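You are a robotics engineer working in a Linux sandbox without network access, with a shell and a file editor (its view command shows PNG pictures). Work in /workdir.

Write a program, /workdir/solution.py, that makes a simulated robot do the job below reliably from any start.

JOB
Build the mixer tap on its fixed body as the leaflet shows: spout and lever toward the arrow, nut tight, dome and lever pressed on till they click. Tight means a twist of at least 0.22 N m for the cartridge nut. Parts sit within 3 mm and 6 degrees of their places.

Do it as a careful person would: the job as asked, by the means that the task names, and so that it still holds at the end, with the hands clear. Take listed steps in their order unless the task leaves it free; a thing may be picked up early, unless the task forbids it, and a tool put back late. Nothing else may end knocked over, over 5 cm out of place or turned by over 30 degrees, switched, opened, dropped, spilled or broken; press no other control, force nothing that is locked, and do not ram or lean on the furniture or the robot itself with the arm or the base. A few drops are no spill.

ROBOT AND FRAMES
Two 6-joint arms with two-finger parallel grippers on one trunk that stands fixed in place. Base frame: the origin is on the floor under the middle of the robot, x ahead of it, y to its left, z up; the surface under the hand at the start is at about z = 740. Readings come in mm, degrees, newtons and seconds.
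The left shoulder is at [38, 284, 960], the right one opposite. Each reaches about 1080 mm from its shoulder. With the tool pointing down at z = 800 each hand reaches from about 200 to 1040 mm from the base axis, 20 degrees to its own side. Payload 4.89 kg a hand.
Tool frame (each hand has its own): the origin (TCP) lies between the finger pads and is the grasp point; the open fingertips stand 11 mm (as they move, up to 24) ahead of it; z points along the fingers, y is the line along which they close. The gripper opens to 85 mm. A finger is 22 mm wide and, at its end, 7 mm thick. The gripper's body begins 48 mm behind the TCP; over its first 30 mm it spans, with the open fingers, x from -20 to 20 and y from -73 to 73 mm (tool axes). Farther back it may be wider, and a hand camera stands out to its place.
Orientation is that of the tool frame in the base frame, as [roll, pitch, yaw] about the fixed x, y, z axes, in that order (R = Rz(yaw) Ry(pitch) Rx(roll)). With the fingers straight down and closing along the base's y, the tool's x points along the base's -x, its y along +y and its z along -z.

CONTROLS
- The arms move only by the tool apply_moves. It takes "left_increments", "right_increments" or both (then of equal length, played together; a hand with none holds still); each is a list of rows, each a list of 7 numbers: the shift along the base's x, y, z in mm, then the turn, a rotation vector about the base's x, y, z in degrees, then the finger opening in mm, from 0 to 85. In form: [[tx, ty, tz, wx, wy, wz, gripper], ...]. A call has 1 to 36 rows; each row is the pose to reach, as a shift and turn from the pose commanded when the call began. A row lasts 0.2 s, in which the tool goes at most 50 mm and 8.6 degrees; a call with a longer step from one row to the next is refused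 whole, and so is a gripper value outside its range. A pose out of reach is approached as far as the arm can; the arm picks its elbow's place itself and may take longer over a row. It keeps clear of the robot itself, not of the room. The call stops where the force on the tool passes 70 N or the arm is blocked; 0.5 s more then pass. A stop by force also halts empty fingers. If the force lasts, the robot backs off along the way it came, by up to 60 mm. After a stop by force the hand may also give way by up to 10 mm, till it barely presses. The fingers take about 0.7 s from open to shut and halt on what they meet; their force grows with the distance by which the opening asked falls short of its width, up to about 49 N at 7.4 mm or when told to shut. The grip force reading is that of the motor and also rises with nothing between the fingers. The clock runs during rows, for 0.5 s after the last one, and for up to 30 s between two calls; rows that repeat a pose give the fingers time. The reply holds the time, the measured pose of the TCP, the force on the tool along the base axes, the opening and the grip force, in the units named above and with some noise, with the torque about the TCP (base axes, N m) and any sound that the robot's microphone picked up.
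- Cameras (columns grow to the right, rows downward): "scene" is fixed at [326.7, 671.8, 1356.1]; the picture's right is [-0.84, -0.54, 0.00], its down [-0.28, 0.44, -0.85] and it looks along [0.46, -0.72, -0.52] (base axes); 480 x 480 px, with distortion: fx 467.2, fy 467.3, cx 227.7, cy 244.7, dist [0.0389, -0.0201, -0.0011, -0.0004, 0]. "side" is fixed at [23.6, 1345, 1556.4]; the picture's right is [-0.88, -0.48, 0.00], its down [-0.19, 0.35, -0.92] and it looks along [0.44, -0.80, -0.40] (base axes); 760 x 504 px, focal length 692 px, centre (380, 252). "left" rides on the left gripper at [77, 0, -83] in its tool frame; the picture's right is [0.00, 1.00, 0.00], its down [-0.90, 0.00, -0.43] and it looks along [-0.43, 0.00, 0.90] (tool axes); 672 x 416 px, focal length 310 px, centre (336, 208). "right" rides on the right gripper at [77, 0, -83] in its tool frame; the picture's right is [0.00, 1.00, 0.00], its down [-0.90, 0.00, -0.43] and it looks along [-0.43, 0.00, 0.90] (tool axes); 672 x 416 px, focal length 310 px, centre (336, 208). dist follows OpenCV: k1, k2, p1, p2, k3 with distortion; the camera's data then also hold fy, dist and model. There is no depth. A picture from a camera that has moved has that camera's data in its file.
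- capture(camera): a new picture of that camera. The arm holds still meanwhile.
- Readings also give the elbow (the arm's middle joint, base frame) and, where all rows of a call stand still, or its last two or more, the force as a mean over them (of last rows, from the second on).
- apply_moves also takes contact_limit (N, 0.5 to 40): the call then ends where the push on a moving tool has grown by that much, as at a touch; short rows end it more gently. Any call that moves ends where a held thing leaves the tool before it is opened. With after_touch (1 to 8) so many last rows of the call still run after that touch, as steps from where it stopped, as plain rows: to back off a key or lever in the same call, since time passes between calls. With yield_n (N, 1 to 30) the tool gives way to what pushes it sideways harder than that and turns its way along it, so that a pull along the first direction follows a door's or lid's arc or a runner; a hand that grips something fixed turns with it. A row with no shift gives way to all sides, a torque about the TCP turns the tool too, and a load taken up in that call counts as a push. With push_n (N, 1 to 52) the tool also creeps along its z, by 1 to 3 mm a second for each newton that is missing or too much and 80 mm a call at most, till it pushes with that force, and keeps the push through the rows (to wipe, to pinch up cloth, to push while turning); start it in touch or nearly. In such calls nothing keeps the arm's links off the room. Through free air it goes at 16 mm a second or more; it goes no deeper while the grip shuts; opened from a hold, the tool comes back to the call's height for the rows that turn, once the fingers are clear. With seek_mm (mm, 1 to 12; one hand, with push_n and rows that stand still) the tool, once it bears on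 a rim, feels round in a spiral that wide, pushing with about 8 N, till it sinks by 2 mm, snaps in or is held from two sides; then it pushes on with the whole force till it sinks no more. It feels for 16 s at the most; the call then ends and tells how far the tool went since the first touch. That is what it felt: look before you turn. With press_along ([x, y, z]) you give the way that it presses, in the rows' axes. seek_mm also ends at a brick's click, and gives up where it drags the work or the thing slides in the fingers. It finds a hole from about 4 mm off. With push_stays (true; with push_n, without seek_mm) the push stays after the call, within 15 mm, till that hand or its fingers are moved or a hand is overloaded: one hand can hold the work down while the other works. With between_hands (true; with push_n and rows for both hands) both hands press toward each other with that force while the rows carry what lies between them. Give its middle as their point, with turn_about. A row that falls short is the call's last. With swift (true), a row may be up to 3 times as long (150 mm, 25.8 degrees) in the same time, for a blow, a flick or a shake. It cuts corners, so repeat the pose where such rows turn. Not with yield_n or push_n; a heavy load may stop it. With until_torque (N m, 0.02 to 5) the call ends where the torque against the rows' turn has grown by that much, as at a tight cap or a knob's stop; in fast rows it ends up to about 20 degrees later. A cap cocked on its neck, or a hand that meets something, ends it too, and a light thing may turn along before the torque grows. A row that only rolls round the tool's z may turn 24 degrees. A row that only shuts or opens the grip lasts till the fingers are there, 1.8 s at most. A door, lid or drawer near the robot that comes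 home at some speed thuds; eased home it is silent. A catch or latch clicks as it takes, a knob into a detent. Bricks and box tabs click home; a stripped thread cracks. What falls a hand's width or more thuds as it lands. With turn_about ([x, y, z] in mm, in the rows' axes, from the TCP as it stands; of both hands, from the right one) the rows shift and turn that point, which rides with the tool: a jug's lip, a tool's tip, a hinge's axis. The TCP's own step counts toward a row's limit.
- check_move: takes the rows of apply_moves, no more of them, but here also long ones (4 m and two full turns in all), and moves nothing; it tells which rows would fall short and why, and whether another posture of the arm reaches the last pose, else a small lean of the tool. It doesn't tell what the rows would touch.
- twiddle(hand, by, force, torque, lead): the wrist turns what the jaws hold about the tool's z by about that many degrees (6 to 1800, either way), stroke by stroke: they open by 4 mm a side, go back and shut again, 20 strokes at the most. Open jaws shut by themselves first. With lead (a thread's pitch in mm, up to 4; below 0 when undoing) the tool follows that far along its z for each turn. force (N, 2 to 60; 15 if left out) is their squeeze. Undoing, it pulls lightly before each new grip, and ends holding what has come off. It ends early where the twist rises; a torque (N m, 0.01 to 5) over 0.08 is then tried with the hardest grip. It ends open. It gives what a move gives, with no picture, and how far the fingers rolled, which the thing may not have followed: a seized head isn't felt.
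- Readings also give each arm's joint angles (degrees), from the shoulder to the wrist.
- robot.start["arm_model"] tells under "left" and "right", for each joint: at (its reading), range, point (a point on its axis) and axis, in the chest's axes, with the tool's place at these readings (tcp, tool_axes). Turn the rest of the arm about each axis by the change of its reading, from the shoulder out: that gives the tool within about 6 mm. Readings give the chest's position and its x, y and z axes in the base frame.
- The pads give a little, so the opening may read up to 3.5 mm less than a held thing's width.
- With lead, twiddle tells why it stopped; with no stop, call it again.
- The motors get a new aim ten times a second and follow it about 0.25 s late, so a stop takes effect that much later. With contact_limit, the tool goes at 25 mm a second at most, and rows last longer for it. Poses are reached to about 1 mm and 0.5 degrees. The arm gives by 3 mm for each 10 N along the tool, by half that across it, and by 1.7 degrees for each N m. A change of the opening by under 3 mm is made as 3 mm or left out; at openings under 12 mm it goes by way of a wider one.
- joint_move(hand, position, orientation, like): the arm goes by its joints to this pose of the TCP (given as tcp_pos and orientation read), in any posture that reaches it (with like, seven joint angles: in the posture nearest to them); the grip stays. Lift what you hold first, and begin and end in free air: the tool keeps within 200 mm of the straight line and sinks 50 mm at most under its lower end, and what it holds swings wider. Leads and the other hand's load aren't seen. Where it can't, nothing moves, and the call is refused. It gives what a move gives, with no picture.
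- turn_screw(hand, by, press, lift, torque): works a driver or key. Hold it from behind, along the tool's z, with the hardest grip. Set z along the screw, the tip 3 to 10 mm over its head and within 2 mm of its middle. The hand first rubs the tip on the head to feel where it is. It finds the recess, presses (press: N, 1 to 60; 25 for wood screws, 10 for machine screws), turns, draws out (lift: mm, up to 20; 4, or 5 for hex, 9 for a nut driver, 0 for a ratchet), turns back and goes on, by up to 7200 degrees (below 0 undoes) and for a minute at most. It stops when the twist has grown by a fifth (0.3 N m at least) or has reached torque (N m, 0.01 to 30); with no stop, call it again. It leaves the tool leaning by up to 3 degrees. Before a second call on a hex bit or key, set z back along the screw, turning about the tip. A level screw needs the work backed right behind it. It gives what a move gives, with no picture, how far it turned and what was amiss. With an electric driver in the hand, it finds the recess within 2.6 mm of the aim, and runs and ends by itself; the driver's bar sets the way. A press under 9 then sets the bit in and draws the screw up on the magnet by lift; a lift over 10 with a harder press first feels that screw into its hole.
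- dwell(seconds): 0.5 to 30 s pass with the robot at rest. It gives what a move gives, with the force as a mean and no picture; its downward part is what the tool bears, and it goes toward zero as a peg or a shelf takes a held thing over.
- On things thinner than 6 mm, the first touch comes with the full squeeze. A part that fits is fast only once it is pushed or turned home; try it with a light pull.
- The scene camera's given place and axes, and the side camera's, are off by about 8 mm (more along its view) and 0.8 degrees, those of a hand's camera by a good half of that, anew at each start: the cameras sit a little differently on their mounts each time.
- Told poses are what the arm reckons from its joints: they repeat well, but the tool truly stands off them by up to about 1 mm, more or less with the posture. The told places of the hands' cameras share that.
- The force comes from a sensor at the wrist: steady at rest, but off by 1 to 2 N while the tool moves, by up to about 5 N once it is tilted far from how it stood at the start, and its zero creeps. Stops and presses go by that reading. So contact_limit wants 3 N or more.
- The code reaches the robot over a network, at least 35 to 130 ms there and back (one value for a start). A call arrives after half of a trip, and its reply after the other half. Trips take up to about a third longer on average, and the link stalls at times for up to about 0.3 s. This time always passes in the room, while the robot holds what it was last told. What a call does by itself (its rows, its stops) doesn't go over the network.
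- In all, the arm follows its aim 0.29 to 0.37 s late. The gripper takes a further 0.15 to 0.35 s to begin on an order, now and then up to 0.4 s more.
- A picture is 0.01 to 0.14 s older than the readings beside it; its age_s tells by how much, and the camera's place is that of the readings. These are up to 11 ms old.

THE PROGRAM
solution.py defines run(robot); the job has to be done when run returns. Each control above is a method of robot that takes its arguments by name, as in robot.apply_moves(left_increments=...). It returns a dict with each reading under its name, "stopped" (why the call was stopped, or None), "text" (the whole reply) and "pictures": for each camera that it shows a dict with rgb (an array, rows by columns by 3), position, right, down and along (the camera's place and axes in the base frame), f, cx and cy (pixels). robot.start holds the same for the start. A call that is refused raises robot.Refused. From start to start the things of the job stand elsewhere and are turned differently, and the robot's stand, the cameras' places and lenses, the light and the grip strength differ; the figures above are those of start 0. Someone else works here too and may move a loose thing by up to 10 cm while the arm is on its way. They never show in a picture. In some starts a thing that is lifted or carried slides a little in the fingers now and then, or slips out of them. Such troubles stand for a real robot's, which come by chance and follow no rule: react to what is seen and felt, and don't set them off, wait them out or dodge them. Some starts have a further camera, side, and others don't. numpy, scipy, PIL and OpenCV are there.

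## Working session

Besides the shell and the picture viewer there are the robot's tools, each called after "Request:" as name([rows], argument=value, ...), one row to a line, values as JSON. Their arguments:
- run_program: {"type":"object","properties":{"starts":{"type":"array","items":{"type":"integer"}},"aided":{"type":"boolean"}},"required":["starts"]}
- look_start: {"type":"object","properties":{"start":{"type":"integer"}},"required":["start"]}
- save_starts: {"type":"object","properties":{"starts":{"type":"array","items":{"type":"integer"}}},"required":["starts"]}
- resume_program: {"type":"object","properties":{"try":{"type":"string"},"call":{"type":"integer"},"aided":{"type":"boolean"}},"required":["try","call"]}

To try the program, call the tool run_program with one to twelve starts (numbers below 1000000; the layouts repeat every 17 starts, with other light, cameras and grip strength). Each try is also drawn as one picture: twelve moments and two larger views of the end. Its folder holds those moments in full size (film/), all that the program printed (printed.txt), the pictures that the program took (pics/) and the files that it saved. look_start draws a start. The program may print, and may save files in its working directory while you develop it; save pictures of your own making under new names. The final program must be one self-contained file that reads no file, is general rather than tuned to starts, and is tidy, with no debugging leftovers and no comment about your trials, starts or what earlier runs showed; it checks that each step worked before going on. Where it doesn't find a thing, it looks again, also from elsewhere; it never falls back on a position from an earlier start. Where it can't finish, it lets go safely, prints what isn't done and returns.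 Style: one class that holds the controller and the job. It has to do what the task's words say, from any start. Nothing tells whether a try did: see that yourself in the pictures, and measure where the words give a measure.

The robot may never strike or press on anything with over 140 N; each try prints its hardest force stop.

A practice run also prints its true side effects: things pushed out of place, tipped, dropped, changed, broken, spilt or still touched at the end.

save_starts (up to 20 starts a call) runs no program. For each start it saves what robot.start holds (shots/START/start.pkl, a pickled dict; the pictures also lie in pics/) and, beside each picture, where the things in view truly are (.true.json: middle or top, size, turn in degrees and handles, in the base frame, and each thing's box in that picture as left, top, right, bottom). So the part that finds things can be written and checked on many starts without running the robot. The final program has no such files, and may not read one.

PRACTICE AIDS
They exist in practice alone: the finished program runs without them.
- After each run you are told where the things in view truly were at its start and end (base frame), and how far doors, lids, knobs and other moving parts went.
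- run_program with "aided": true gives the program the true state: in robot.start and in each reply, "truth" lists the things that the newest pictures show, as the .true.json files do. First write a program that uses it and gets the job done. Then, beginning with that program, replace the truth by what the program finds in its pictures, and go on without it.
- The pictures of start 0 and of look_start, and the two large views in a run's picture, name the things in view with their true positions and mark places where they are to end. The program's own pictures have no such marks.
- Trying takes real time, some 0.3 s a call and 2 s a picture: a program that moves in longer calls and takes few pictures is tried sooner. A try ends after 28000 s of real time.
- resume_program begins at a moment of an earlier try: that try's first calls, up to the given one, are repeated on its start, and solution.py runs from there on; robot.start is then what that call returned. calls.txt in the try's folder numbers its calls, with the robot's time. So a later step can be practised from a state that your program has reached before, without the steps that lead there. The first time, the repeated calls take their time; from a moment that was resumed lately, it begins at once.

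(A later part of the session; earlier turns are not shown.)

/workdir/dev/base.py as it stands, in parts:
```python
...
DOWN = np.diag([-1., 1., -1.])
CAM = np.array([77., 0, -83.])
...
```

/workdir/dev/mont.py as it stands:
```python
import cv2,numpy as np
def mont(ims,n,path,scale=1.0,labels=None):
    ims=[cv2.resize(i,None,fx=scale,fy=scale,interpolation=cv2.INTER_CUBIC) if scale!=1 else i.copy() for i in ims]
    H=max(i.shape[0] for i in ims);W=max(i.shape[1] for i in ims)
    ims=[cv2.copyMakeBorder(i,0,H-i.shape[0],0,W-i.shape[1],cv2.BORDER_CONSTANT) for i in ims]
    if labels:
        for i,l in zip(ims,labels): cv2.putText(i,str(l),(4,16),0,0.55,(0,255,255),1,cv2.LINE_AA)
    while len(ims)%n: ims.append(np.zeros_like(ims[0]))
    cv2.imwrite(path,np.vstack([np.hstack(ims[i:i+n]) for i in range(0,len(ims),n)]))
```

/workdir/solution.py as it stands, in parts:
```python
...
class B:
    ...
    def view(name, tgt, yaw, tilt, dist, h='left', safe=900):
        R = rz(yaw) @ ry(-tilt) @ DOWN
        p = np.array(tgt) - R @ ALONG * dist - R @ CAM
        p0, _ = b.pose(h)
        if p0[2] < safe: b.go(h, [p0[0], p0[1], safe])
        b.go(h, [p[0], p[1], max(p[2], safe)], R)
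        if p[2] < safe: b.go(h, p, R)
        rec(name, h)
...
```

```bash
cd /workdir && python3 - <<'E'
import pickle,sys; sys.path.insert(0,'dev')
from mont import *
v=pickle.load(open('runs/005_start0/views.pkl','rb'))
for k,p in v.items():
    t,R=p['tcp']
    print(k,t,np.round(R.T@(p['position']-t),1),np.round(R.T@p['along'],4),np.round(R.T@p['right'],4),p['w'])
ks=['g_side','g_front85','g_front60','g_front20']
mont([v[k]['rgb'][::-1,::-1,::-1][40:330,180:500] for k in ks],4,'/tmp/a.png',1.55,ks)
ks=['g_own60','g_own45','g_own20','cal0']
mont([v[k]['rgb'][:,:,::-1] for k in ks],4,'/tmp/b.png',0.74,ks)
cv2.imwrite('/tmp/a.png',np.vstack([cv2.imread('/tmp/a.png')[:,:1984],cv2.imread('/tmp/b.png')[:,:1984]]))
E
```

```text
g_side [ 599.8  -87.1 1065.9] [ 77.1  -0.3 -83.3] [-0.4321 -0.0011  0.9017] [-3.0e-04  1.0e+00  1.2e-03] 85.1
g_front85 [ 599.7  -87.3 1065.8] [ 77.   -0.5 -83.2] [-0.432  -0.      0.9019] [1.e-04 1.e+00 0.e+00] 85.1
g_own85 [600.9  99.8 960.4] [ 77.5  -0.5 -82.5] [-4.297e-01  3.000e-04  9.029e-01] [-0.0017  1.     -0.0011] 85.1
g_front60 [ 599.7  -87.3 1065.8] [ 77.1  -0.5 -83.3] [-0.432  -0.      0.9019] [1.e-04 1.e+00 0.e+00] 60.5
g_own60 [599.5  99.9 960.3] [ 77.7  -0.6 -82.7] [-0.4296 -0.      0.903 ] [-1.8e-03  1.0e+00 -7.0e-04] 60.5
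g_front45 [ 599.7  -87.3 1065.8] [ 77.1  -0.5 -83.3] [-0.432  -0.      0.9019] [1.e-04 1.e+00 0.e+00] 45.1
g_own45 [600.4 100.5 959.6] [ 77.7  -0.7 -82.6] [-4.296e-01  3.000e-04  9.030e-01] [-0.0018  1.     -0.0011] 45.1
g_front20 [ 599.7  -87.3 1065.8] [ 77.   -0.5 -83.2] [-4.320e-01  1.000e-04  9.019e-01] [1.e-04 1.e+00 0.e+00] 20.3
g_own20 [599.3 100.1 959.6] [ 77.5  -0.3 -82.9] [-4.296e-01  3.000e-04  9.030e-01] [-0.002   1.     -0.0012] 20.3
cal0 [743.2 115.6 970.2] [ 77.4   0.5 -82.8] [-0.4305  0.0011  0.9027] [-0.001   1.     -0.0017] 85.1
cal1 [765.4 152.6 969.1] [ 77.8   0.1 -82.8] [-4.300e-01  3.000e-04  9.029e-01] [-1.2e-03  1.0e+00 -9.0e-04] 85.1
cal2 [808.5 152.9 969.7] [ 77.1  -0.3 -82.5] [-4.284e-01 -8.000e-04  9.036e-01] [-6.e-04  1.e+00  6.e-04] 85.1
cal3 [796.2 130.3 915.8] [ 77.   -0.6 -82.8] [-0.4285 -0.0011  0.9036] [-1.5e-03  1.0e+00  5.0e-04] 85.1
cal4 [786.8  98.4 974.3] [ 77.4  -0.5 -82.4] [-4.286e-01  3.000e-04  9.035e-01] [-0.e+00  1.e+00 -4.e-04] 85.1
cal5 [794.6 108.4 973.6] [ 77.7   0.2 -82.6] [-0.4296  0.0012  0.9029] [-2.0000e-04  1.0001e+00 -1.4000e-03] 85.1
cal6 [700.2 115.  952.2] [ 77.2   0.6 -82.8] [-4.302e-01  3.000e-04  9.028e-01] [-8.e-04  1.e+00 -7.e-04] 85.1
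cal7 [769.7 115.3 915.5] [ 77.5   0.5 -82.7] [-4.316e-01  5.000e-04  9.020e-01] [-7.e-04  1.e+00 -9.e-04] 85.1
cal8 [764.9  76.2 969.2] [ 76.4   1.1 -82.7] [-4.318e-01  8.000e-04  9.020e-01] [-4.e-04  1.e+00 -1.e-03] 85.1
cal9 [787.2  98.1 915.9] [ 76.3   0.3 -82.8] [-0.4323 -0.0013  0.9016] [-1.4e-03  1.0e+00  7.0e-04] 85.1
cal10 [809.   76.7 969.1] [ 76.1  -0.  -82.6] [-4.317e-01 -5.000e-04  9.021e-01] [-6.0000e-04  1.0001e+00  3.0000e-04] 85.1
cal11 [ 712.9  115.1 1033.3] [ 77.5   0.7 -82.5] [-4.304e-01 -2.000e-04  9.027e-01] [-1.2e-03  1.0e+00 -4.0e-04] 85.1
cart0 [709.4 -69.8 837.2] [ 77.    0.4 -82.6] [-0.4311  0.002   0.9023] [ 7.0e-04  1.0e+00 -1.8e-03] 85.1
cart1 [682.8 -33.7 828.8] [ 77.7  -0.6 -83.3] [-4.281e-01 -2.000e-04  9.037e-01] [-1.e-03  1.e+00 -2.e-04] 85.1
cart2 [641.3 -57.1 828.7] [ 77.7   0.3 -83.4] [-4.297e-01 -3.000e-04  9.030e-01] [-1.4e-03  1.0e+00 -3.0e-04] 85.1
ring0 [819.6 -38.7 804.5] [ 77.4   0.7 -82.7] [-4.316e-01  1.000e-04  9.021e-01] [-1.3e-03  1.0e+00 -8.0e-04] 85.1
ring1 [790.  -35.8 809.4] [ 77.7   0.6 -83. ] [-4.309e-01 -1.000e-04  9.025e-01] [-1.9e-03  1.0e+00 -7.0e-04] 85.1
lev0 [900.  280.7 820.3] [ 77.3   0.6 -82.9] [-0.4316  0.0013  0.9021] [-0.0017  1.     -0.0022] 85.1
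lev1 [906.  325.1 820.3] [ 77.5  -0.7 -83.1] [-4.293e-01  1.000e-04  9.032e-01] [-3.e-04  1.e+00 -3.e-04] 85.1
lev2 [887.9 252.5 823.8] [ 77.6  -0.3 -82.5] [-4.298e-01  1.000e-04  9.029e-01] [-3.e-04  1.e+00 -3.e-04] 85.1
sp0 [722.9 205.  901.8] [ 77.1   0.5 -82.6] [-4.301e-01  6.000e-04  9.028e-01] [-0.001   1.     -0.0012] 85.1
sp1 [595.5 170.6 851. ] [ 77.4   1.1 -83.1] [-4.310e-01  1.000e-04  9.024e-01] [-1.4000e-03  1.0001e+00 -8.0000e-04] 85.1
body0 [744.7 114.1 886.3] [ 77.3   1.1 -83.4] [-0.43   -0.0016  0.9027] [-2.2e-03  1.0e+00  6.0e-04] 85.1
nut0 [ 915.4 -102.6  881.9] [ 76.3  -0.2 -82.4] [-4.300e-01 -1.000e-04  9.028e-01] [-1.5e-03  1.0e+00 -6.0e-04] 85.1
nut1 [920.9 -90.5 795. ] [ 76.9  -0.3 -82.8] [-0.4313 -0.0014  0.9022] [-0.0011  1.      0.0011] 85.1
nut2 [921.6 -69.  895.1] [ 77.1  -0.4 -82.6] [-4.308e-01 -7.000e-04  9.024e-01] [-2.e-04  1.e+00  6.e-04] 85.1
dome0 [920.6 -61.  890.9] [ 77.4  -0.5 -82.8] [-4.310e-01  6.000e-04  9.024e-01] [-2.e-04  1.e+00 -7.e-04] 85.1
dome1 [922.6  10.5 806.7] [ 77.4  -0.3 -83. ] [-4.321e-01 -5.000e-04  9.018e-01] [-1.2000e-03  1.0001e+00 -1.0000e-04] 85.1
slip0 [872.5 -69.  882.6] [ 77.   -0.4 -82.8] [-0.4314  0.      0.9022] [-1.2e-03  1.0e+00 -8.0e-04] 85.1
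slip1 [ 793.5 -122.5  808.3] [ 76.6  -0.4 -82.7] [-4.307e-01 -1.000e-04  9.025e-01] [-1.5e-03  1.0e+00 -5.0e-04] 85.1
rcal0 [ 696.1 -149.9  929.6] [ 76.5  -0.3 -82.6] [-4.313e-01 -5.000e-04  9.022e-01] [-1.9e-03  1.0e+00 -4.0e-04] 85.1
rcal1 [ 718.1 -111.3  929. ] [ 76.2   0.  -82.8] [-4.286e-01  7.000e-04  9.035e-01] [-7.e-04  1.e+00 -1.e-03] 85.1
rcal2 [ 717.9 -188.3  930. ] [ 77.   -0.7 -82.9] [-4.316e-01  7.000e-04  9.020e-01] [-8.0000e-04  1.0001e+00 -1.2000e-03] 85.1
rcal3 [ 762.1 -188.1  930. ] [ 77.3  -0.4 -82.9] [-0.4316 -0.001   0.9021] [-1.7e-03  1.0e+00  3.0e-04] 85.1
rcal4 [ 756.8 -150.   934.7] [ 76.4  -0.1 -82.9] [-0.4306  0.0012  0.9025] [-0.0012  1.     -0.0018] 85.1
rcal5 [ 673.5 -149.2  889.4] [ 76.6  -0.1 -82.7] [-4.313e-01 -4.000e-04  9.021e-01] [-1.8e-03  1.0e+00 -4.0e-04] 85.1
```

View /tmp/a.png

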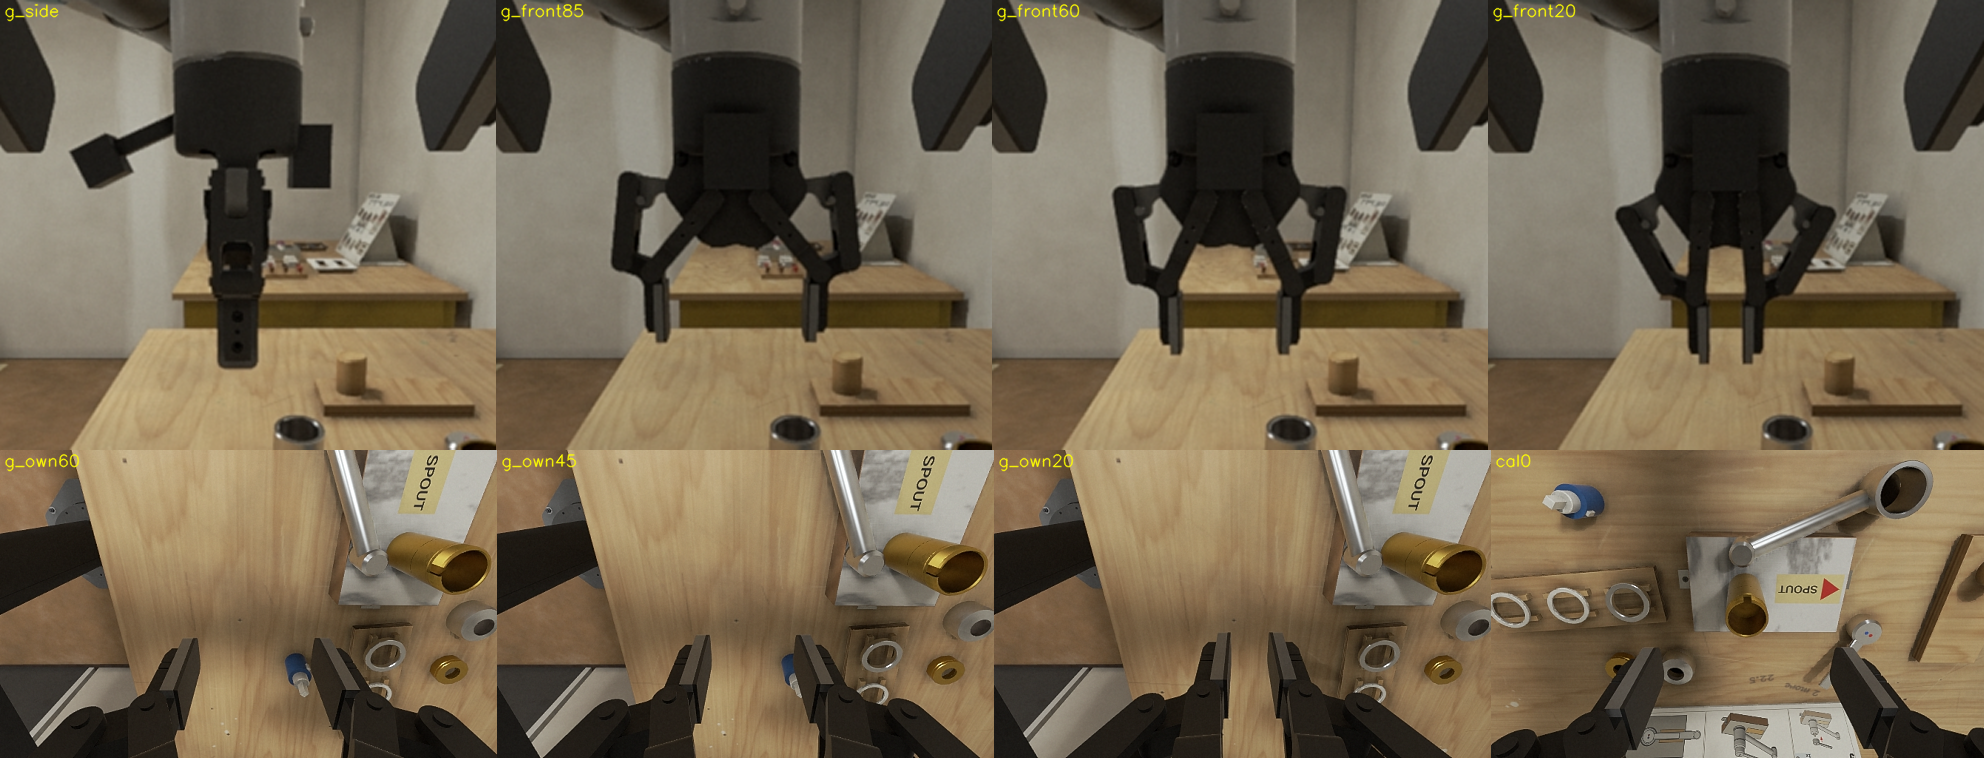

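```bash
cd /workdir && cat > dev/cal.py <<'E'
import numpy as np, cv2, pickle, time, sys
from scipy.spatial.transform import Rotation as Rot
from scipy.optimize import least_squares
from base import *
A0 = np.array([[0, 1, 0], [-0.9023, 0, -0.4311], [-0.4311, 0, 0.9023]]).T   # camera axes in the tool
def told(p, mode):
    if mode == 'cam':
        R = np.array([p['right'], p['down'], p['along']]).T
        U, _, V = np.linalg.svd(R)
        return np.array(p['position']), U @ V
    t, R = p['tcp']
    return t + R @ CAM, R @ A0
def corrected(pose, x):
    c, R = pose
    return c + R @ x[:3], R @ Rot.from_rotvec(x[3:6], degrees=True).as_matrix()
F, CX, CY = 310.2, 336., 208.
def project(pose, P, off=0.5):
    q = (P - pose[0]) @ pose[1]
    return np.stack([F * q[..., 0] / q[..., 2] + CX - off, F * q[..., 1] / q[..., 2] + CY - off], -1)
def onplane(pose, uv, z, off=0.5):
    d = np.stack([(uv[..., 0] - CX + off) / F, (uv[..., 1] - CY + off) / F, np.ones(uv.shape[:-1])], -1) @ pose[1].T
    return pose[0] + d * ((z - pose[0][2]) / d[..., 2])[..., None]
def fmask():
    m = np.full((416, 672), 255, np.uint8)
    for pts in ([(0, 350), (110, 320), (170, 245), (255, 245), (255, 330), (215, 416), (0, 416)], [(672, 350), (562, 320), (502, 245), (417, 245), (417, 330), (457, 416), (672, 416)]):
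        cv2.fillPoly(m, [np.array(pts)], 0)
    m[395:] = 0
    return m
def ortho(img, pose, G):
    uv = project(pose, G).astype(np.float32)
    return cv2.remap(img, uv[..., 0], uv[..., 1], cv2.INTER_LINEAR)
def matches(pics, poses, centre, z, reach, half=230, res=1.0, P=20):
    n = int(2 * half / res)
    xs = centre[0] - half + np.arange(n) * res; ys = centre[1] - half + np.arange(n) * res
    G = np.stack([*np.meshgrid(xs, ys, indexing='ij'), np.full((n, n), z)], -1)
    O, M = [], []
    for p, pose in zip(pics, poses):
        g = np.log(cv2.cvtColor(p['rgb'], cv2.COLOR_RGB2GRAY).astype(np.float32) + 15)
        o = ortho(g, pose, G)
        O.append(cv2.GaussianBlur(o, (0, 0), 1.0) - cv2.GaussianBlur(o, (0, 0), 4))
        M.append(cv2.erode(ortho(fmask(), pose, G), np.ones((2 * P + 9,) * 2), borderValue=0) > 254)
    out = []
    S = reach
    for a in range(len(pics)):
        for b in range(a + 1, len(pics)):
            for i in range(P + S, n - P - S, 20):
                for j in range(P + S, n - P - S, 20):
                    if not (M[a][i, j] and M[b][i, j]): continue
                    s = cv2.matchTemplate(O[b][i - P - S:i + P + S + 1, j - P - S:j + P + S + 1], O[a][i - P:i + P + 1, j - P:j + P + 1], cv2.TM_CCOEFF_NORMED)
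                    _, mx, _, (v, u) = cv2.minMaxLoc(s)
                    if mx < 0.6 or not (0 < u < 2 * S and 0 < v < 2 * S): continue
                    w = s[u - 1:u + 2, v - 1:v + 2]
                    g = np.array([w[2, 1] - w[0, 1], w[1, 2] - w[1, 0]]) / 2
                    hx = (w[2, 2] + w[0, 0] - w[0, 2] - w[2, 0]) / 4
                    H = -np.array([[w[2, 1] + w[0, 1] - 2 * mx, hx], [hx, w[1, 2] + w[1, 0] - 2 * mx]])
                    if np.linalg.eigvalsh(H)[0] < 0.004: continue
                    d = np.linalg.solve(H, g)
                    Q = G[i, j] + [*(res * (np.array([u - S, v - S]) + d)), 0]
                    L = np.linalg.cholesky(H / np.trace(H)).T
                    out.append((a, b, project(poses[a], G[i, j]), project(poses[b], Q), L))
    return out
def calibrate(pics, mode, centre, zprior=None, verbose=True, x=None):
    base = [told(p, mode) for p in pics]
    x = np.array([0, 0, 0, 0, 0, 0, 740.]) if x is None else x
    for reach, sc in ((16, 1.0), (4, 0.3)):
        t0 = time.time()
        m = matches(pics, [corrected(b, x) for b in base], centre, x[6], reach)
        a = np.array([k[0] for k in m]); b = np.array([k[1] for k in m]); ua = np.array([k[2] for k in m]); ub = np.array([k[3] for k in m]); L = np.array([k[4] for k in m])
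        def f(x, raw=False):
            d = np.zeros((len(m), 3))
            for k, bp in enumerate(base):
                pose = corrected(bp, x)
                d[a == k] += onplane(pose, ua[a == k], x[6]); d[b == k] -= onplane(pose, ub[b == k], x[6])
            r = np.einsum('nij,nj->ni', L, d[:, :2])
            if raw: return r
            return np.r_[r.ravel(), (x[6] - 740) * (zprior or 0)]
        for s in (3 * sc, sc):
            x = least_squares(f, x, loss='cauchy', f_scale=s).x
        r = np.linalg.norm(f(x, True), axis=1)
    if verbose: print(mode, len(m), 'x', np.round(x, 2), 'tool', np.round(A0 @ x[:3], 2), 'med', np.median(r).round(3), 'inl', (r < .5).mean().round(2), round(time.time() - t0, 1))
    return x
if __name__ == '__main__':
    v = pickle.load(open('../runs/005_start0/views.pkl', 'rb'))
    for mode in ('cam', 'tcp'):
        for ks in (range(12), (0, 1, 2, 8, 10), (0, 2, 10, 4, 6), (1, 8, 5, 11, 9)):
            calibrate([v[f'cal{k}'] for k in ks], mode, (787, 115))
        calibrate([v[f'rcal{k}'] for k in range(6)], mode, (740, -150))
E
cd dev && python3 cal.py
```

```text
cam 2968 x [-4.4500e+00  5.1000e-01  2.3500e+00  1.4000e-01  4.0000e-01  1.1000e-01
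  7.4043e+02] tool [-1.47 -4.45  1.9 ] med 0.263 inl 0.7 5.2Traceback (most recent call last):
  File "/workdir/dev/cal.py", line 86, in <module>
    calibrate([v[f'cal{k}'] for k in ks], mode, (787, 115))
    ~~~~~~~~~^^^^^^^^^^^^^^^^^^^^^^^^^^^^^^^^^^^^^^^^^^^^^^
  File "/workdir/dev/cal.py", line 78, in calibrate
    x = least_squares(f, x, loss='cauchy', f_scale=s).x
        ~~~~~~~~~~~~~^^^^^^^^^^^^^^^^^^^^^^^^^^^^^^^^
    return func(*args, **kwargs)
    vector_fun = VectorFunction(
        fun_wrapped,
    ...<6 lines>...
        workers=workers
    )
    self._update_fun()
    ~~~~~~~~~~~~~~~~^^
    self.f = self.fun_wrapped(xp_copy(self.x))
             ~~~~~~~~~~~~~~~~^^^^^^^^^^^^^^^^^
    return np.atleast_1d(self.fun(x))
                         ~~~~~~~~^^^
    return self.f(x, *self.args, **self.kwargs)
           ~~~~~~^^^^^^^^^^^^^^^^^^^^^^^^^^^^^^
  File "/workdir/dev/cal.py", line 73, in f
    d[a == k] += onplane(pose, ua[a == k], x[6]); d[b == k] -= onplane(pose, ub[b == k], x[6])
                 ~~~~~~~^^^^^^^^^^^^^^^^^^^^^^^^
  File "/workdir/dev/cal.py", line 21, in onplane
    d = np.stack([(uv[..., 0] - CX + off) / F, (uv[..., 1] - CY + off) / F, np.ones(uv.shape[:-1])], -1) @ pose[1].T
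                   ~~^^^^^^^^
IndexError: index 0 is out of bounds for axis 0 with size 0
```

```bash
cd /workdir/dev && python3 - <<'E'
import re
s=open('cal.py').read()
s=s.replace("return np.r_[r.ravel(), (x[6] - 740) * (zprior or 0)]","return np.r_[r.ravel(), (x[6] - 740) * (zprior or 0.02), x[:3] * 0.02]")
s=s.replace("import numpy as np, cv2","import numpy as np; np.set_printoptions(suppress=True, linewidth=200)\nimport cv2")
s=s.replace("calibrate([v[f'cal{k}'] for k in ks], mode, (787, 115))","calibrate([v[f'cal{k}'] for k in ks], mode, (787, 115), zprior=5 if 8 in ks and 10 in ks and len(ks)<6 else None)")
open('cal.py','w').write(s)
E
python3 cal.py
```

```text
cam 2969 x [ -4.45   0.51   2.35   0.14   0.4    0.11 740.43] tool [-1.47 -4.45  1.9 ] med 0.263 inl 0.7 5.0Traceback (most recent call last):
  File "/workdir/dev/cal.py", line 87, in <module>
    calibrate([v[f'cal{k}'] for k in ks], mode, (787, 115), zprior=5 if 8 in ks and 10 in ks and len(ks)<6 else None)
    ~~~~~~~~~^^^^^^^^^^^^^^^^^^^^^^^^^^^^^^^^^^^^^^^^^^^^^^^^^^^^^^^^^^^^^^^^^^^^^^^^^^^^^^^^^^^^^^^^^^^^^^^^^^^^^^^^
  File "/workdir/dev/cal.py", line 79, in calibrate
    x = least_squares(f, x, loss='cauchy', f_scale=s).x
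        ~~~~~~~~~~~~~^^^^^^^^^^^^^^^^^^^^^^^^^^^^^^^^
    return func(*args, **kwargs)
    vector_fun = VectorFunction(
        fun_wrapped,
    ...<6 lines>...
        workers=workers
    )
    self._update_fun()
    ~~~~~~~~~~~~~~~~^^
    self.f = self.fun_wrapped(xp_copy(self.x))
             ~~~~~~~~~~~~~~~~^^^^^^^^^^^^^^^^^
    return np.atleast_1d(self.fun(x))
                         ~~~~~~~~^^^
    return self.f(x, *self.args, **self.kwargs)
           ~~~~~~^^^^^^^^^^^^^^^^^^^^^^^^^^^^^^
  File "/workdir/dev/cal.py", line 74, in f
    d[a == k] += onplane(pose, ua[a == k], x[6]); d[b == k] -= onplane(pose, ub[b == k], x[6])
                 ~~~~~~~^^^^^^^^^^^^^^^^^^^^^^^^
  File "/workdir/dev/cal.py", line 22, in onplane
    d = np.stack([(uv[..., 0] - CX + off) / F, (uv[..., 1] - CY + off) / F, np.ones(uv.shape[:-1])], -1) @ pose[1].T
                   ~~^^^^^^^^
IndexError: index 0 is out of bounds for axis 0 with size 0
```

```bash
cd /workdir/dev && python3 - <<'E'
s=open('cal.py').read()
i=s.index("        def f(x, raw=False):"); j=s.index("    if verbose")
s=s[:i]+'''        def f(x):
            d = np.zeros((len(m), 3)); h = 0
            for k, bp in enumerate(base):
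                pose = corrected(bp, x); h += (pose[0][2] - x[6]) / len(base)
                d[a == k] += onplane(pose, ua[a == k], x[6]); d[b == k] -= onplane(pose, ub[b == k], x[6])
            return np.einsum('nij,nj->ni', L, d[:, :2]) * 300 / h
        pw = np.array([.05] * 3 + [.5] * 3 + [zprior or 0.02]); x0 = np.array([0] * 6 + [740.])
        for s in (8 * sc, 4 * sc, 2 * sc, sc, sc, sc, sc):
            r = f(x); w = np.repeat(1 / np.sqrt(1 + (r ** 2).sum(1) / s ** 2), 2) ** 1.5
            J = np.stack([(f(x + 1e-3 * e) - r).ravel() / 1e-3 for e in np.eye(7)], 1)
            x = x - np.linalg.lstsq(np.vstack([J * w[:, None], np.diag(pw)]), np.r_[r.ravel() * w, pw * (x - x0)], rcond=None)[0]
        r = np.linalg.norm(f(x), axis=1)
'''+s[j:]
open('cal.py','w').write(s)
E
python3 cal.py
```

```text
cam 2963 x [ -4.48   0.46   2.09   0.13   0.41   0.1  740.32] tool [-1.31 -4.48  1.68] med 0.255 inl 0.71 5.1
cam 397 x [ -4.07   0.59   2.14   0.17   0.3    0.38 740.  ] tool [-1.45 -4.07  1.68] med 0.221 inl 0.79 0.9
cam 449 x [ -4.63   0.59   0.04   0.17   0.44  -0.02 739.49] tool [-0.55 -4.63 -0.22] med 0.191 inl 0.74 1.2
cam 521 x [ -4.77   0.64   2.09   0.13   0.44   0.07 740.29] tool [-1.48 -4.77  1.61] med 0.174 inl 0.85 0.9
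cam 841 x [ -2.24  -3.4    9.13  -0.15   0.34   0.11 739.74] tool [-0.87 -2.24  9.7 ] med 0.23 inl 0.82 0.9
tcp 2954 x [ -4.92   1.14   2.24   0.3    0.48   0.05 740.08] tool [-1.99 -4.92  1.53] med 0.334 inl 0.67 4.6
tcp 403 x [ -2.87   1.56  -6.88   0.27   0.09   0.73 740.  ] tool [ 1.55 -2.87 -6.88] med 0.209 inl 0.82 0.8
tcp 493 x [ -4.29   0.7  -11.79   0.27   0.35   0.15 736.45] tool [  4.45  -4.29 -10.94] med 0.22 inl 0.82 0.9
tcp 527 x [ -5.2    1.18   3.39   0.34   0.54  -0.14 739.87] tool [-2.53 -5.2   2.55] med 0.257 inl 0.78 0.9
tcp 836 x [ -2.82  -2.99  10.2   -0.07   0.42  -0.03 740.07] tool [-1.7  -2.82 10.49] med 0.245 inl 0.82 1.1
```

```bash
cd /workdir/dev && python3 - <<'E'
from cal import *
from mont import *
v=pickle.load(open('../runs/005_start0/views.pkl','rb'))
def g(im): return (255*(im/255.)**0.6).astype(np.uint8)
a=g(v['cart0']['rgb'][240:416,0:300,::-1]); b=g(v['cart0']['rgb'][240:416,400:672,::-1])
c=g(v['g_own45']['rgb'][240:416,60:360,::-1]); d=g(v['g_own20']['rgb'][230:416,200:480,::-1])
mont([a,b,c,d],2,'/tmp/a.png',3.3)
E
```

```text
(no output)
```

View /tmp/a.png

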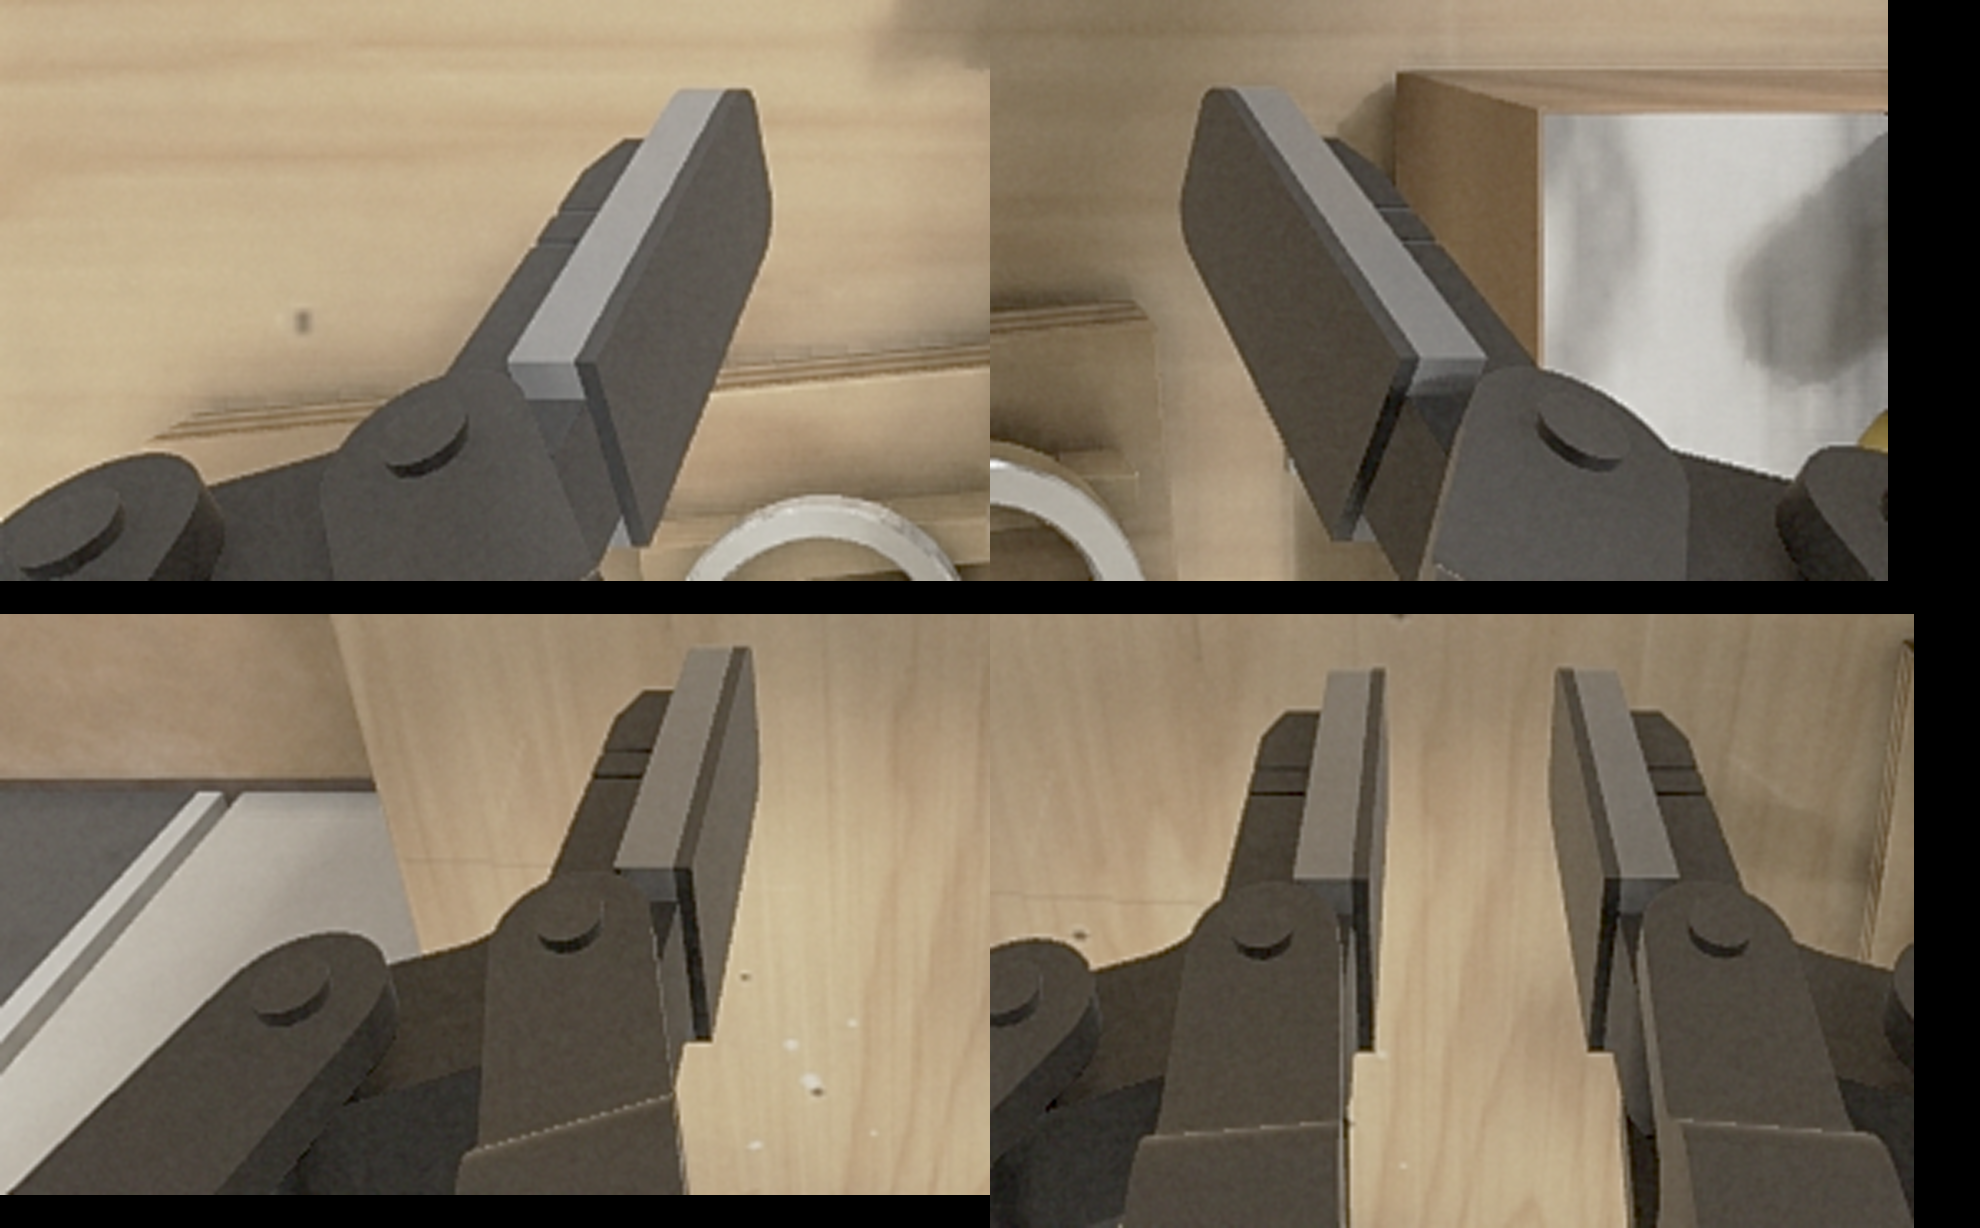

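```bash
cd /workdir/dev && cat > core.py <<'E'
import numpy as np; np.set_printoptions(suppress=True, linewidth=200)
import cv2, pickle
from scipy.spatial.transform import Rotation as Rot
from base import rpy, rz, ry, rx, DOWN, CAM
A0 = np.array([[0, 1, 0], [-0.9023, 0, -0.4311], [-0.4311, 0, 0.9023]]).T
def rotv(v): return Rot.from_rotvec(v, degrees=True).as_matrix()
def mkview(pic, c, R):
    img = np.sqrt(pic['rgb'].astype(np.float32) / 255 + 0.02)
    return dict(img=img, rgb=pic['rgb'], c=np.array(c, float), R=R, f=pic['f'], cx=pic['cx'] - .5, cy=pic['cy'] - .5)
def project(v, P):
    q = (P - v['c']) @ v['R']
    return np.stack([v['f'] * q[..., 0] / q[..., 2] + v['cx'], v['f'] * q[..., 1] / q[..., 2] + v['cy']], -1)
def onplane(v, uv, z):
    uv = np.asarray(uv, float)
    d = np.stack([(uv[..., 0] - v['cx']) / v['f'], (uv[..., 1] - v['cy']) / v['f'], np.ones(uv.shape[:-1])], -1) @ v['R'].T
    return v['c'] + d * ((z - v['c'][2]) / d[..., 2])[..., None]
def sample(img, uv):
    uv = uv.astype(np.float32)
    return cv2.remap(img, uv[..., 0], uv[..., 1], cv2.INTER_CUBIC, borderMode=cv2.BORDER_REPLICATE)
def edge_near(img, uv, n, reach, sign=None):
    s = np.arange(-reach - 1.5, reach + 1.51, 0.5)
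    t = np.stack([-n[:, 1], n[:, 0]], 1)
    prof = sum(sample(img, uv[:, None] + n[:, None] * s[None, :, None] + k * t[:, None]) for k in (-1.2, 0, 1.2)) / 3
    d = (prof[:, 4:] + prof[:, 3:-1] - prof[:, 1:-3] - prof[:, :-4]) / 3
    s = s[2:-2]
    g = np.linalg.norm(d, axis=2)
    if sign is not None:
        g = np.where(sign[:, None] * d.sum(2) < 0, 0, g)
    peak = (g[:, 1:-1] >= g[:, :-2]) & (g[:, 1:-1] > g[:, 2:])
    val = peak * g[:, 1:-1] * np.exp(-0.5 * (s[1:-1] / reach) ** 2)
    k = val.argmax(1) + 1; i = np.arange(len(k))
    a, b, c = g[i, k - 1], g[i, k], g[i, k + 1]
    off = s[k] + 0.25 * (a - c) / np.minimum(a - 2 * b + c, -1e-6)
    return np.where(val.max(1) > 0, off, 0), np.where(val.max(1) > 0, b, 0)
def fit(imgs, curves, x, prior, reaches, sign=None, floor=0.03):
    """curves(x) -> per view (uv, uv_ahead, usable)"""
    x = np.array(x, float); x0 = x.copy(); prior = 1 / np.asarray(prior, float)
    for reach in reaches:
        cur = curves(x); N, O, G, K = [], [], [], []
        for img, (uv, ahead, ok) in zip(imgs, cur):
            ok = ok & (uv[:, 0] > 3) & (uv[:, 0] < img.shape[1] - 4) & (uv[:, 1] > 3) & (uv[:, 1] < img.shape[0] - 4)
            t = (ahead - uv)[ok]; t /= np.linalg.norm(t, axis=1)[:, None] + 1e-9
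            n = np.stack([t[:, 1], -t[:, 0]], 1)
            o, g = edge_near(img, uv[ok], n, reach, None if sign is None else sign[ok]) if ok.any() else (np.zeros(0),) * 2
            N.append(n); O.append(o); G.append(g); K.append(ok)
        o = np.concatenate(O); g = np.concatenate(G)
        J = np.stack([np.concatenate([((m[0] - c[0])[k] * n).sum(1) for m, c, k, n in zip(curves(x + 0.01 * e), cur, K, N)]) / 0.01 for e in np.eye(len(x))], 1)
        dx = np.zeros(len(x))
        for sc in (reach, reach / 2, reach / 3, reach / 4):
            w = np.minimum(g / floor, 1) / (1 + ((o - J @ dx) / max(sc, .4)) ** 2)
            dx = np.linalg.lstsq(np.vstack([J * w[:, None], np.diag(prior)]), np.r_[o * w, prior * (x0 - x)], rcond=None)[0]
        x = x + dx
    return x, o - J @ dx, g
def tip(w): return 11 + np.sqrt(57.5 ** 2 - (w / 2 - 5.7) ** 2) - 44.2
def seg(a, b, n):
    a, b = np.array(a, float), np.array(b, float)
    P = a + np.linspace(0, 1, n)[:, None] * (b - a)
    return P, P + (b - a) / np.linalg.norm(b - a) * .1
def pads(w, th=7.5, L=37.5, hw=11., dw=0, fin=None):
    out = []; z = tip(w); S = []
    for s in (1, -1):
        y = s * (w / 2 + dw); yo = s * (w / 2 + dw + th)
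        for a, b, n, sg in (((hw, y + s, z), (hw, yo - s, z), 8, 1), ((hw - 3, y, z), (-hw + 3, y, z), 14, -1), ((-hw, y, z - 3), (-hw, y, z - L + 2), 24, -1),
                        ((hw, yo, z - 3), (hw, yo, z - 6), 4, -1), ((hw, yo, z - 10), (hw, yo, z - L + 1), 14, 0), ((hw, y + 2.5 * s, z - L), (hw, yo - s, z - L), 8, 0), ((-hw, y + .5 * s, z - L), (-hw, y + 3 * s, z - L), 4, 0)):
            out.append(seg(a, b, n)); S += [sg * s] * n
    return np.vstack([o[0] for o in out]), np.vstack([o[1] for o in out]), np.array(S)
def toolview(pic, x):
    return mkview(pic, CAM + x[:3], rotv(x[3:6]) @ A0)
def draw(rgb, uvs, scale=3, box=None, gamma=.7):
    im = cv2.resize((255 * (rgb[:, :, ::-1] / 255.) ** gamma).astype(np.uint8), None, fx=scale, fy=scale, interpolation=cv2.INTER_CUBIC)
    for uv in uvs:
        if np.isfinite(uv).all() and np.abs(uv).max() < 2000:
            cv2.circle(im, (int(round(((uv[0] + .5) * scale - .5) * 4)), int(round(((uv[1] + .5) * scale - .5) * 4))), 4, (0, 255, 0), -1, cv2.LINE_AA, 2)
    if box is not None:
        x0, y0, x1, y1 = [int(max(0, b) * scale) for b in box]; im = im[y0:y1, x0:x1]
    return im
E
cat > t_pad.py <<'E'
from core import *
from mont import *
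v=pickle.load(open('../runs/005_start0/views.pkl','rb'))
def padfit(pics, x, free=False):
    vs=[toolview(p,np.zeros(6)) for p in pics]
    def curves(x):
        out=[]
        for p,vw in zip(pics,vs):
            u=dict(vw,c=CAM+x[:3],R=rotv(x[3:6])@A0)
            P,Q,S=pads(p['w'],*x[6:])
            out.append((project(u,P),project(u,Q),np.ones(len(P),bool)))
        return out
    x,r,g=fit([u['img'] for u in vs],curves,x,[5]*3+[1]*3+([1]*4 if free else []),(6,4,3,2,1.5,1.5))
    return x,r,curves(x)
x0=np.array([-1.3,-4.5,1.7,*(A0@[.13,.41,.1])])
print(x0)
ks=['g_own85','g_own60','g_own45','g_own20','cart0']
x,r,c=padfit([v[k] for k in ks],np.r_[x0,7.5,37.5,11,0],True)
print(x.round(2),np.median(abs(r)))
mont([draw(v[k]['rgb'],cc[0],3,(150,240,520,416)) for k,cc in zip(ks[1:],c[1:])],2,'/tmp/a.png',.9)
E
python3 t_pad.py
```

```text
[-1.3      -4.5       1.7      -0.413053  0.13     -0.086521]
[-3.32 -5.4  -0.2  -0.56  2.12 -0.4   7.45 36.86 10.23  0.1 ] 0.36026458020306473
```

View /tmp/a.png

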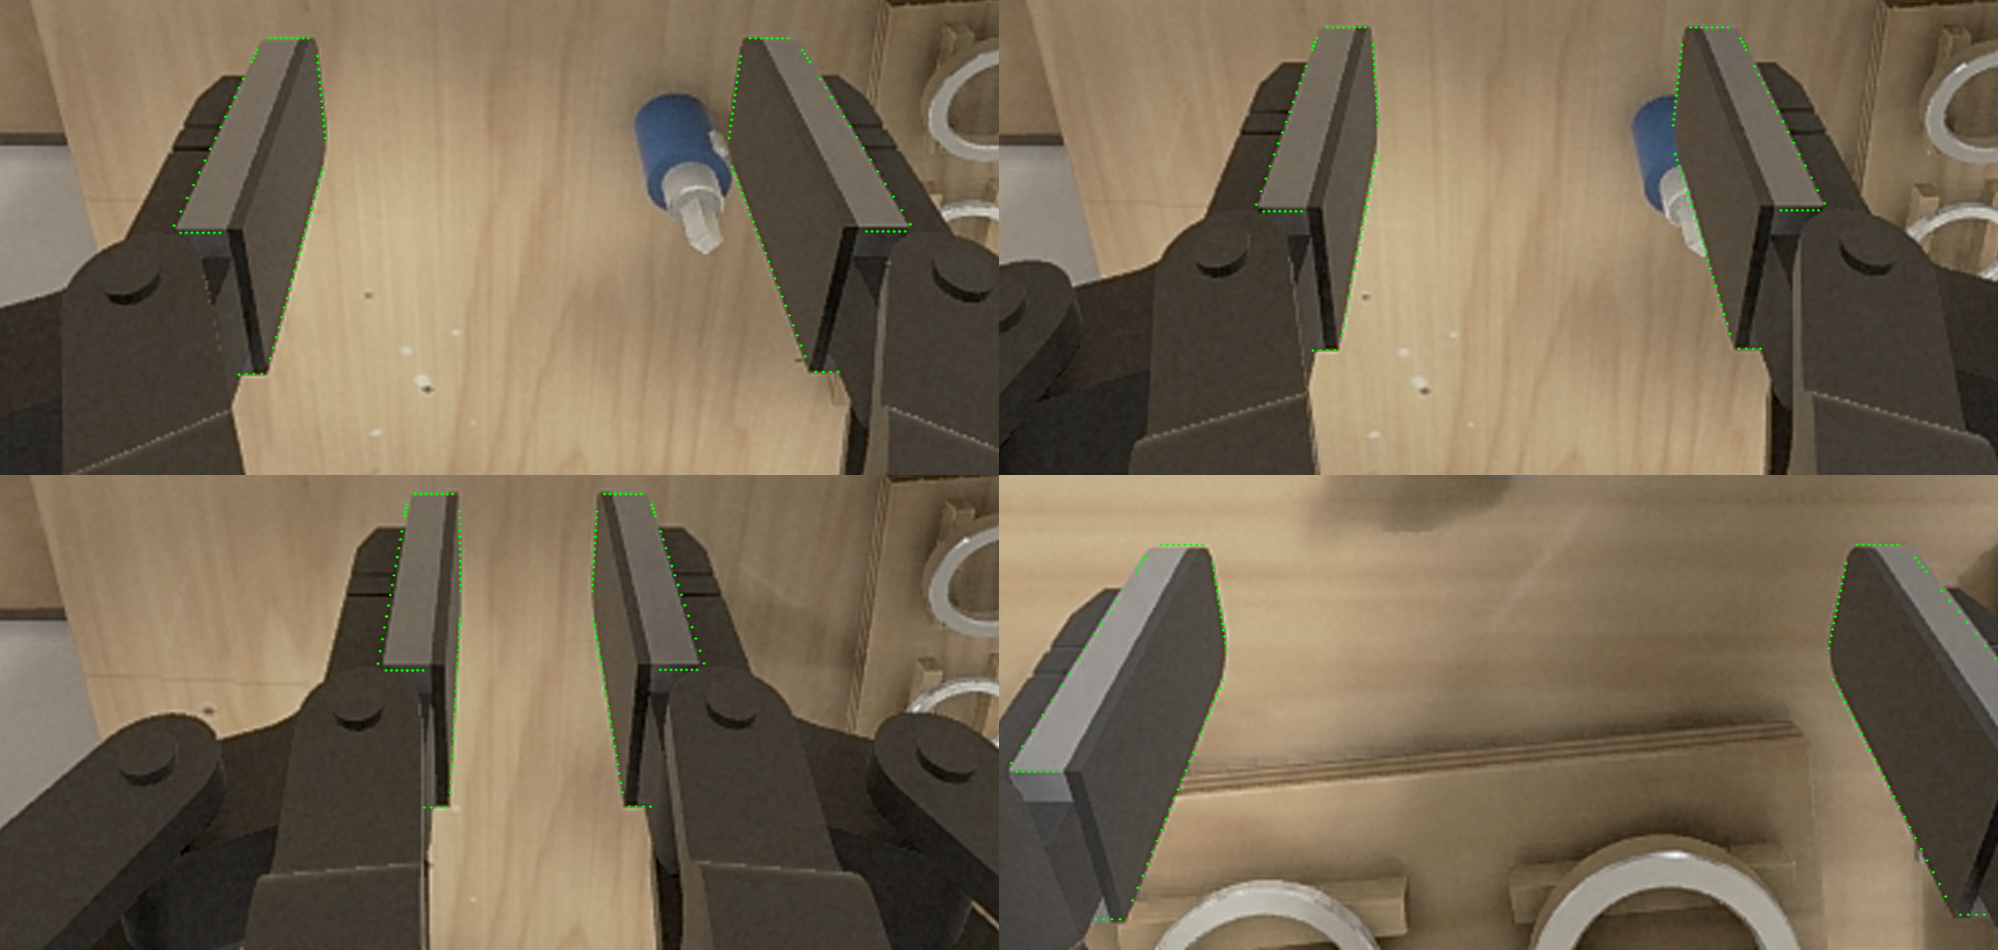

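```bash
cd /workdir/dev && cat > t_geo.py <<'E'
from core import *
from mont import *
import cal
v=pickle.load(open('../runs/005_start0/views.pkl','rb'))
XL=np.array([-4.48,0.46,2.09,0.13,0.41,0.1]); XR=np.array([-2.24,-3.4,9.13,-0.15,0.34,0.11])
def V(k):
    x=XR if k[:3] in('nut','dom','sli','rca') else XL
    return mkview(v[k],*cal.corrected(cal.told(v[k],'cam'),x))
def plane(view,origin,ex,ey,xr,yr,res=8):
    xs=np.arange(xr[0],xr[1],1/res); ys=np.arange(yr[1],yr[0],-1/res)
    P=np.array(origin)+xs[None,:,None]*np.array(ex)+ys[:,None,None]*np.array(ey)
    im=sample((255*(view['rgb'][:,:,::-1]/255.)**.7).astype(np.uint8),project(view,P)).copy()
    for x in range(int(np.ceil(xr[0]/10))*10,xr[1],10):
        c=int((x-xr[0])*res); cv2.line(im,(c,0),(c,8),(0,255,255)); cv2.putText(im,str(x),(c-8,20),0,.35,(0,255,255))
        for y in range(int(np.ceil(yr[0]/10))*10,yr[1],10):
            r=int((yr[1]-y)*res); cv2.circle(im,(c,r),1,(0,255,0),-1)
    for y in range(int(np.ceil(yr[0]/10))*10,yr[1],10):
        r=int((yr[1]-y)*res); cv2.putText(im,str(y),(0,r+4),0,.35,(0,255,255))
    return im
def side(k,c,xr=(-32,32),yr=(730,820),res=7):
    u=V(k); d=np.r_[np.array(c)-u['c'][:2],0]; d/=np.linalg.norm(d)
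    return plane(u,[*c,0],np.cross(d,[0,0,1]),[0,0,1],xr,yr,res)
def top(k,c,z,r=32,res=7):
    return plane(V(k),[*c,z],[1,0,0],[0,1,0],(-r,r),(-r,r),res)
if __name__=='__main__':
    ims=[side('body0',(787,115),yr=(770,870)),side('cart1',(676,-70)),side('cart2',(676,-70)),side('nut1',(927,-81),yr=(715,790)),
      top('cal3',(787,115),852),top('cart0',(676,-70),780),top('ring0',(801,-38),769),top('nut1',(927,-81),756)]
    cv2.imwrite('/tmp/a.png',np.zeros((1,1,3),np.uint8)); mont(ims[:4],4,'/tmp/a.png'); mont(ims[4:],4,'/tmp/b.png')
    cv2.imwrite('/tmp/a.png',np.vstack([cv2.imread('/tmp/a.png'),cv2.imread('/tmp/b.png')]))
E
python3 t_geo.py
```

```text
(no output)
```

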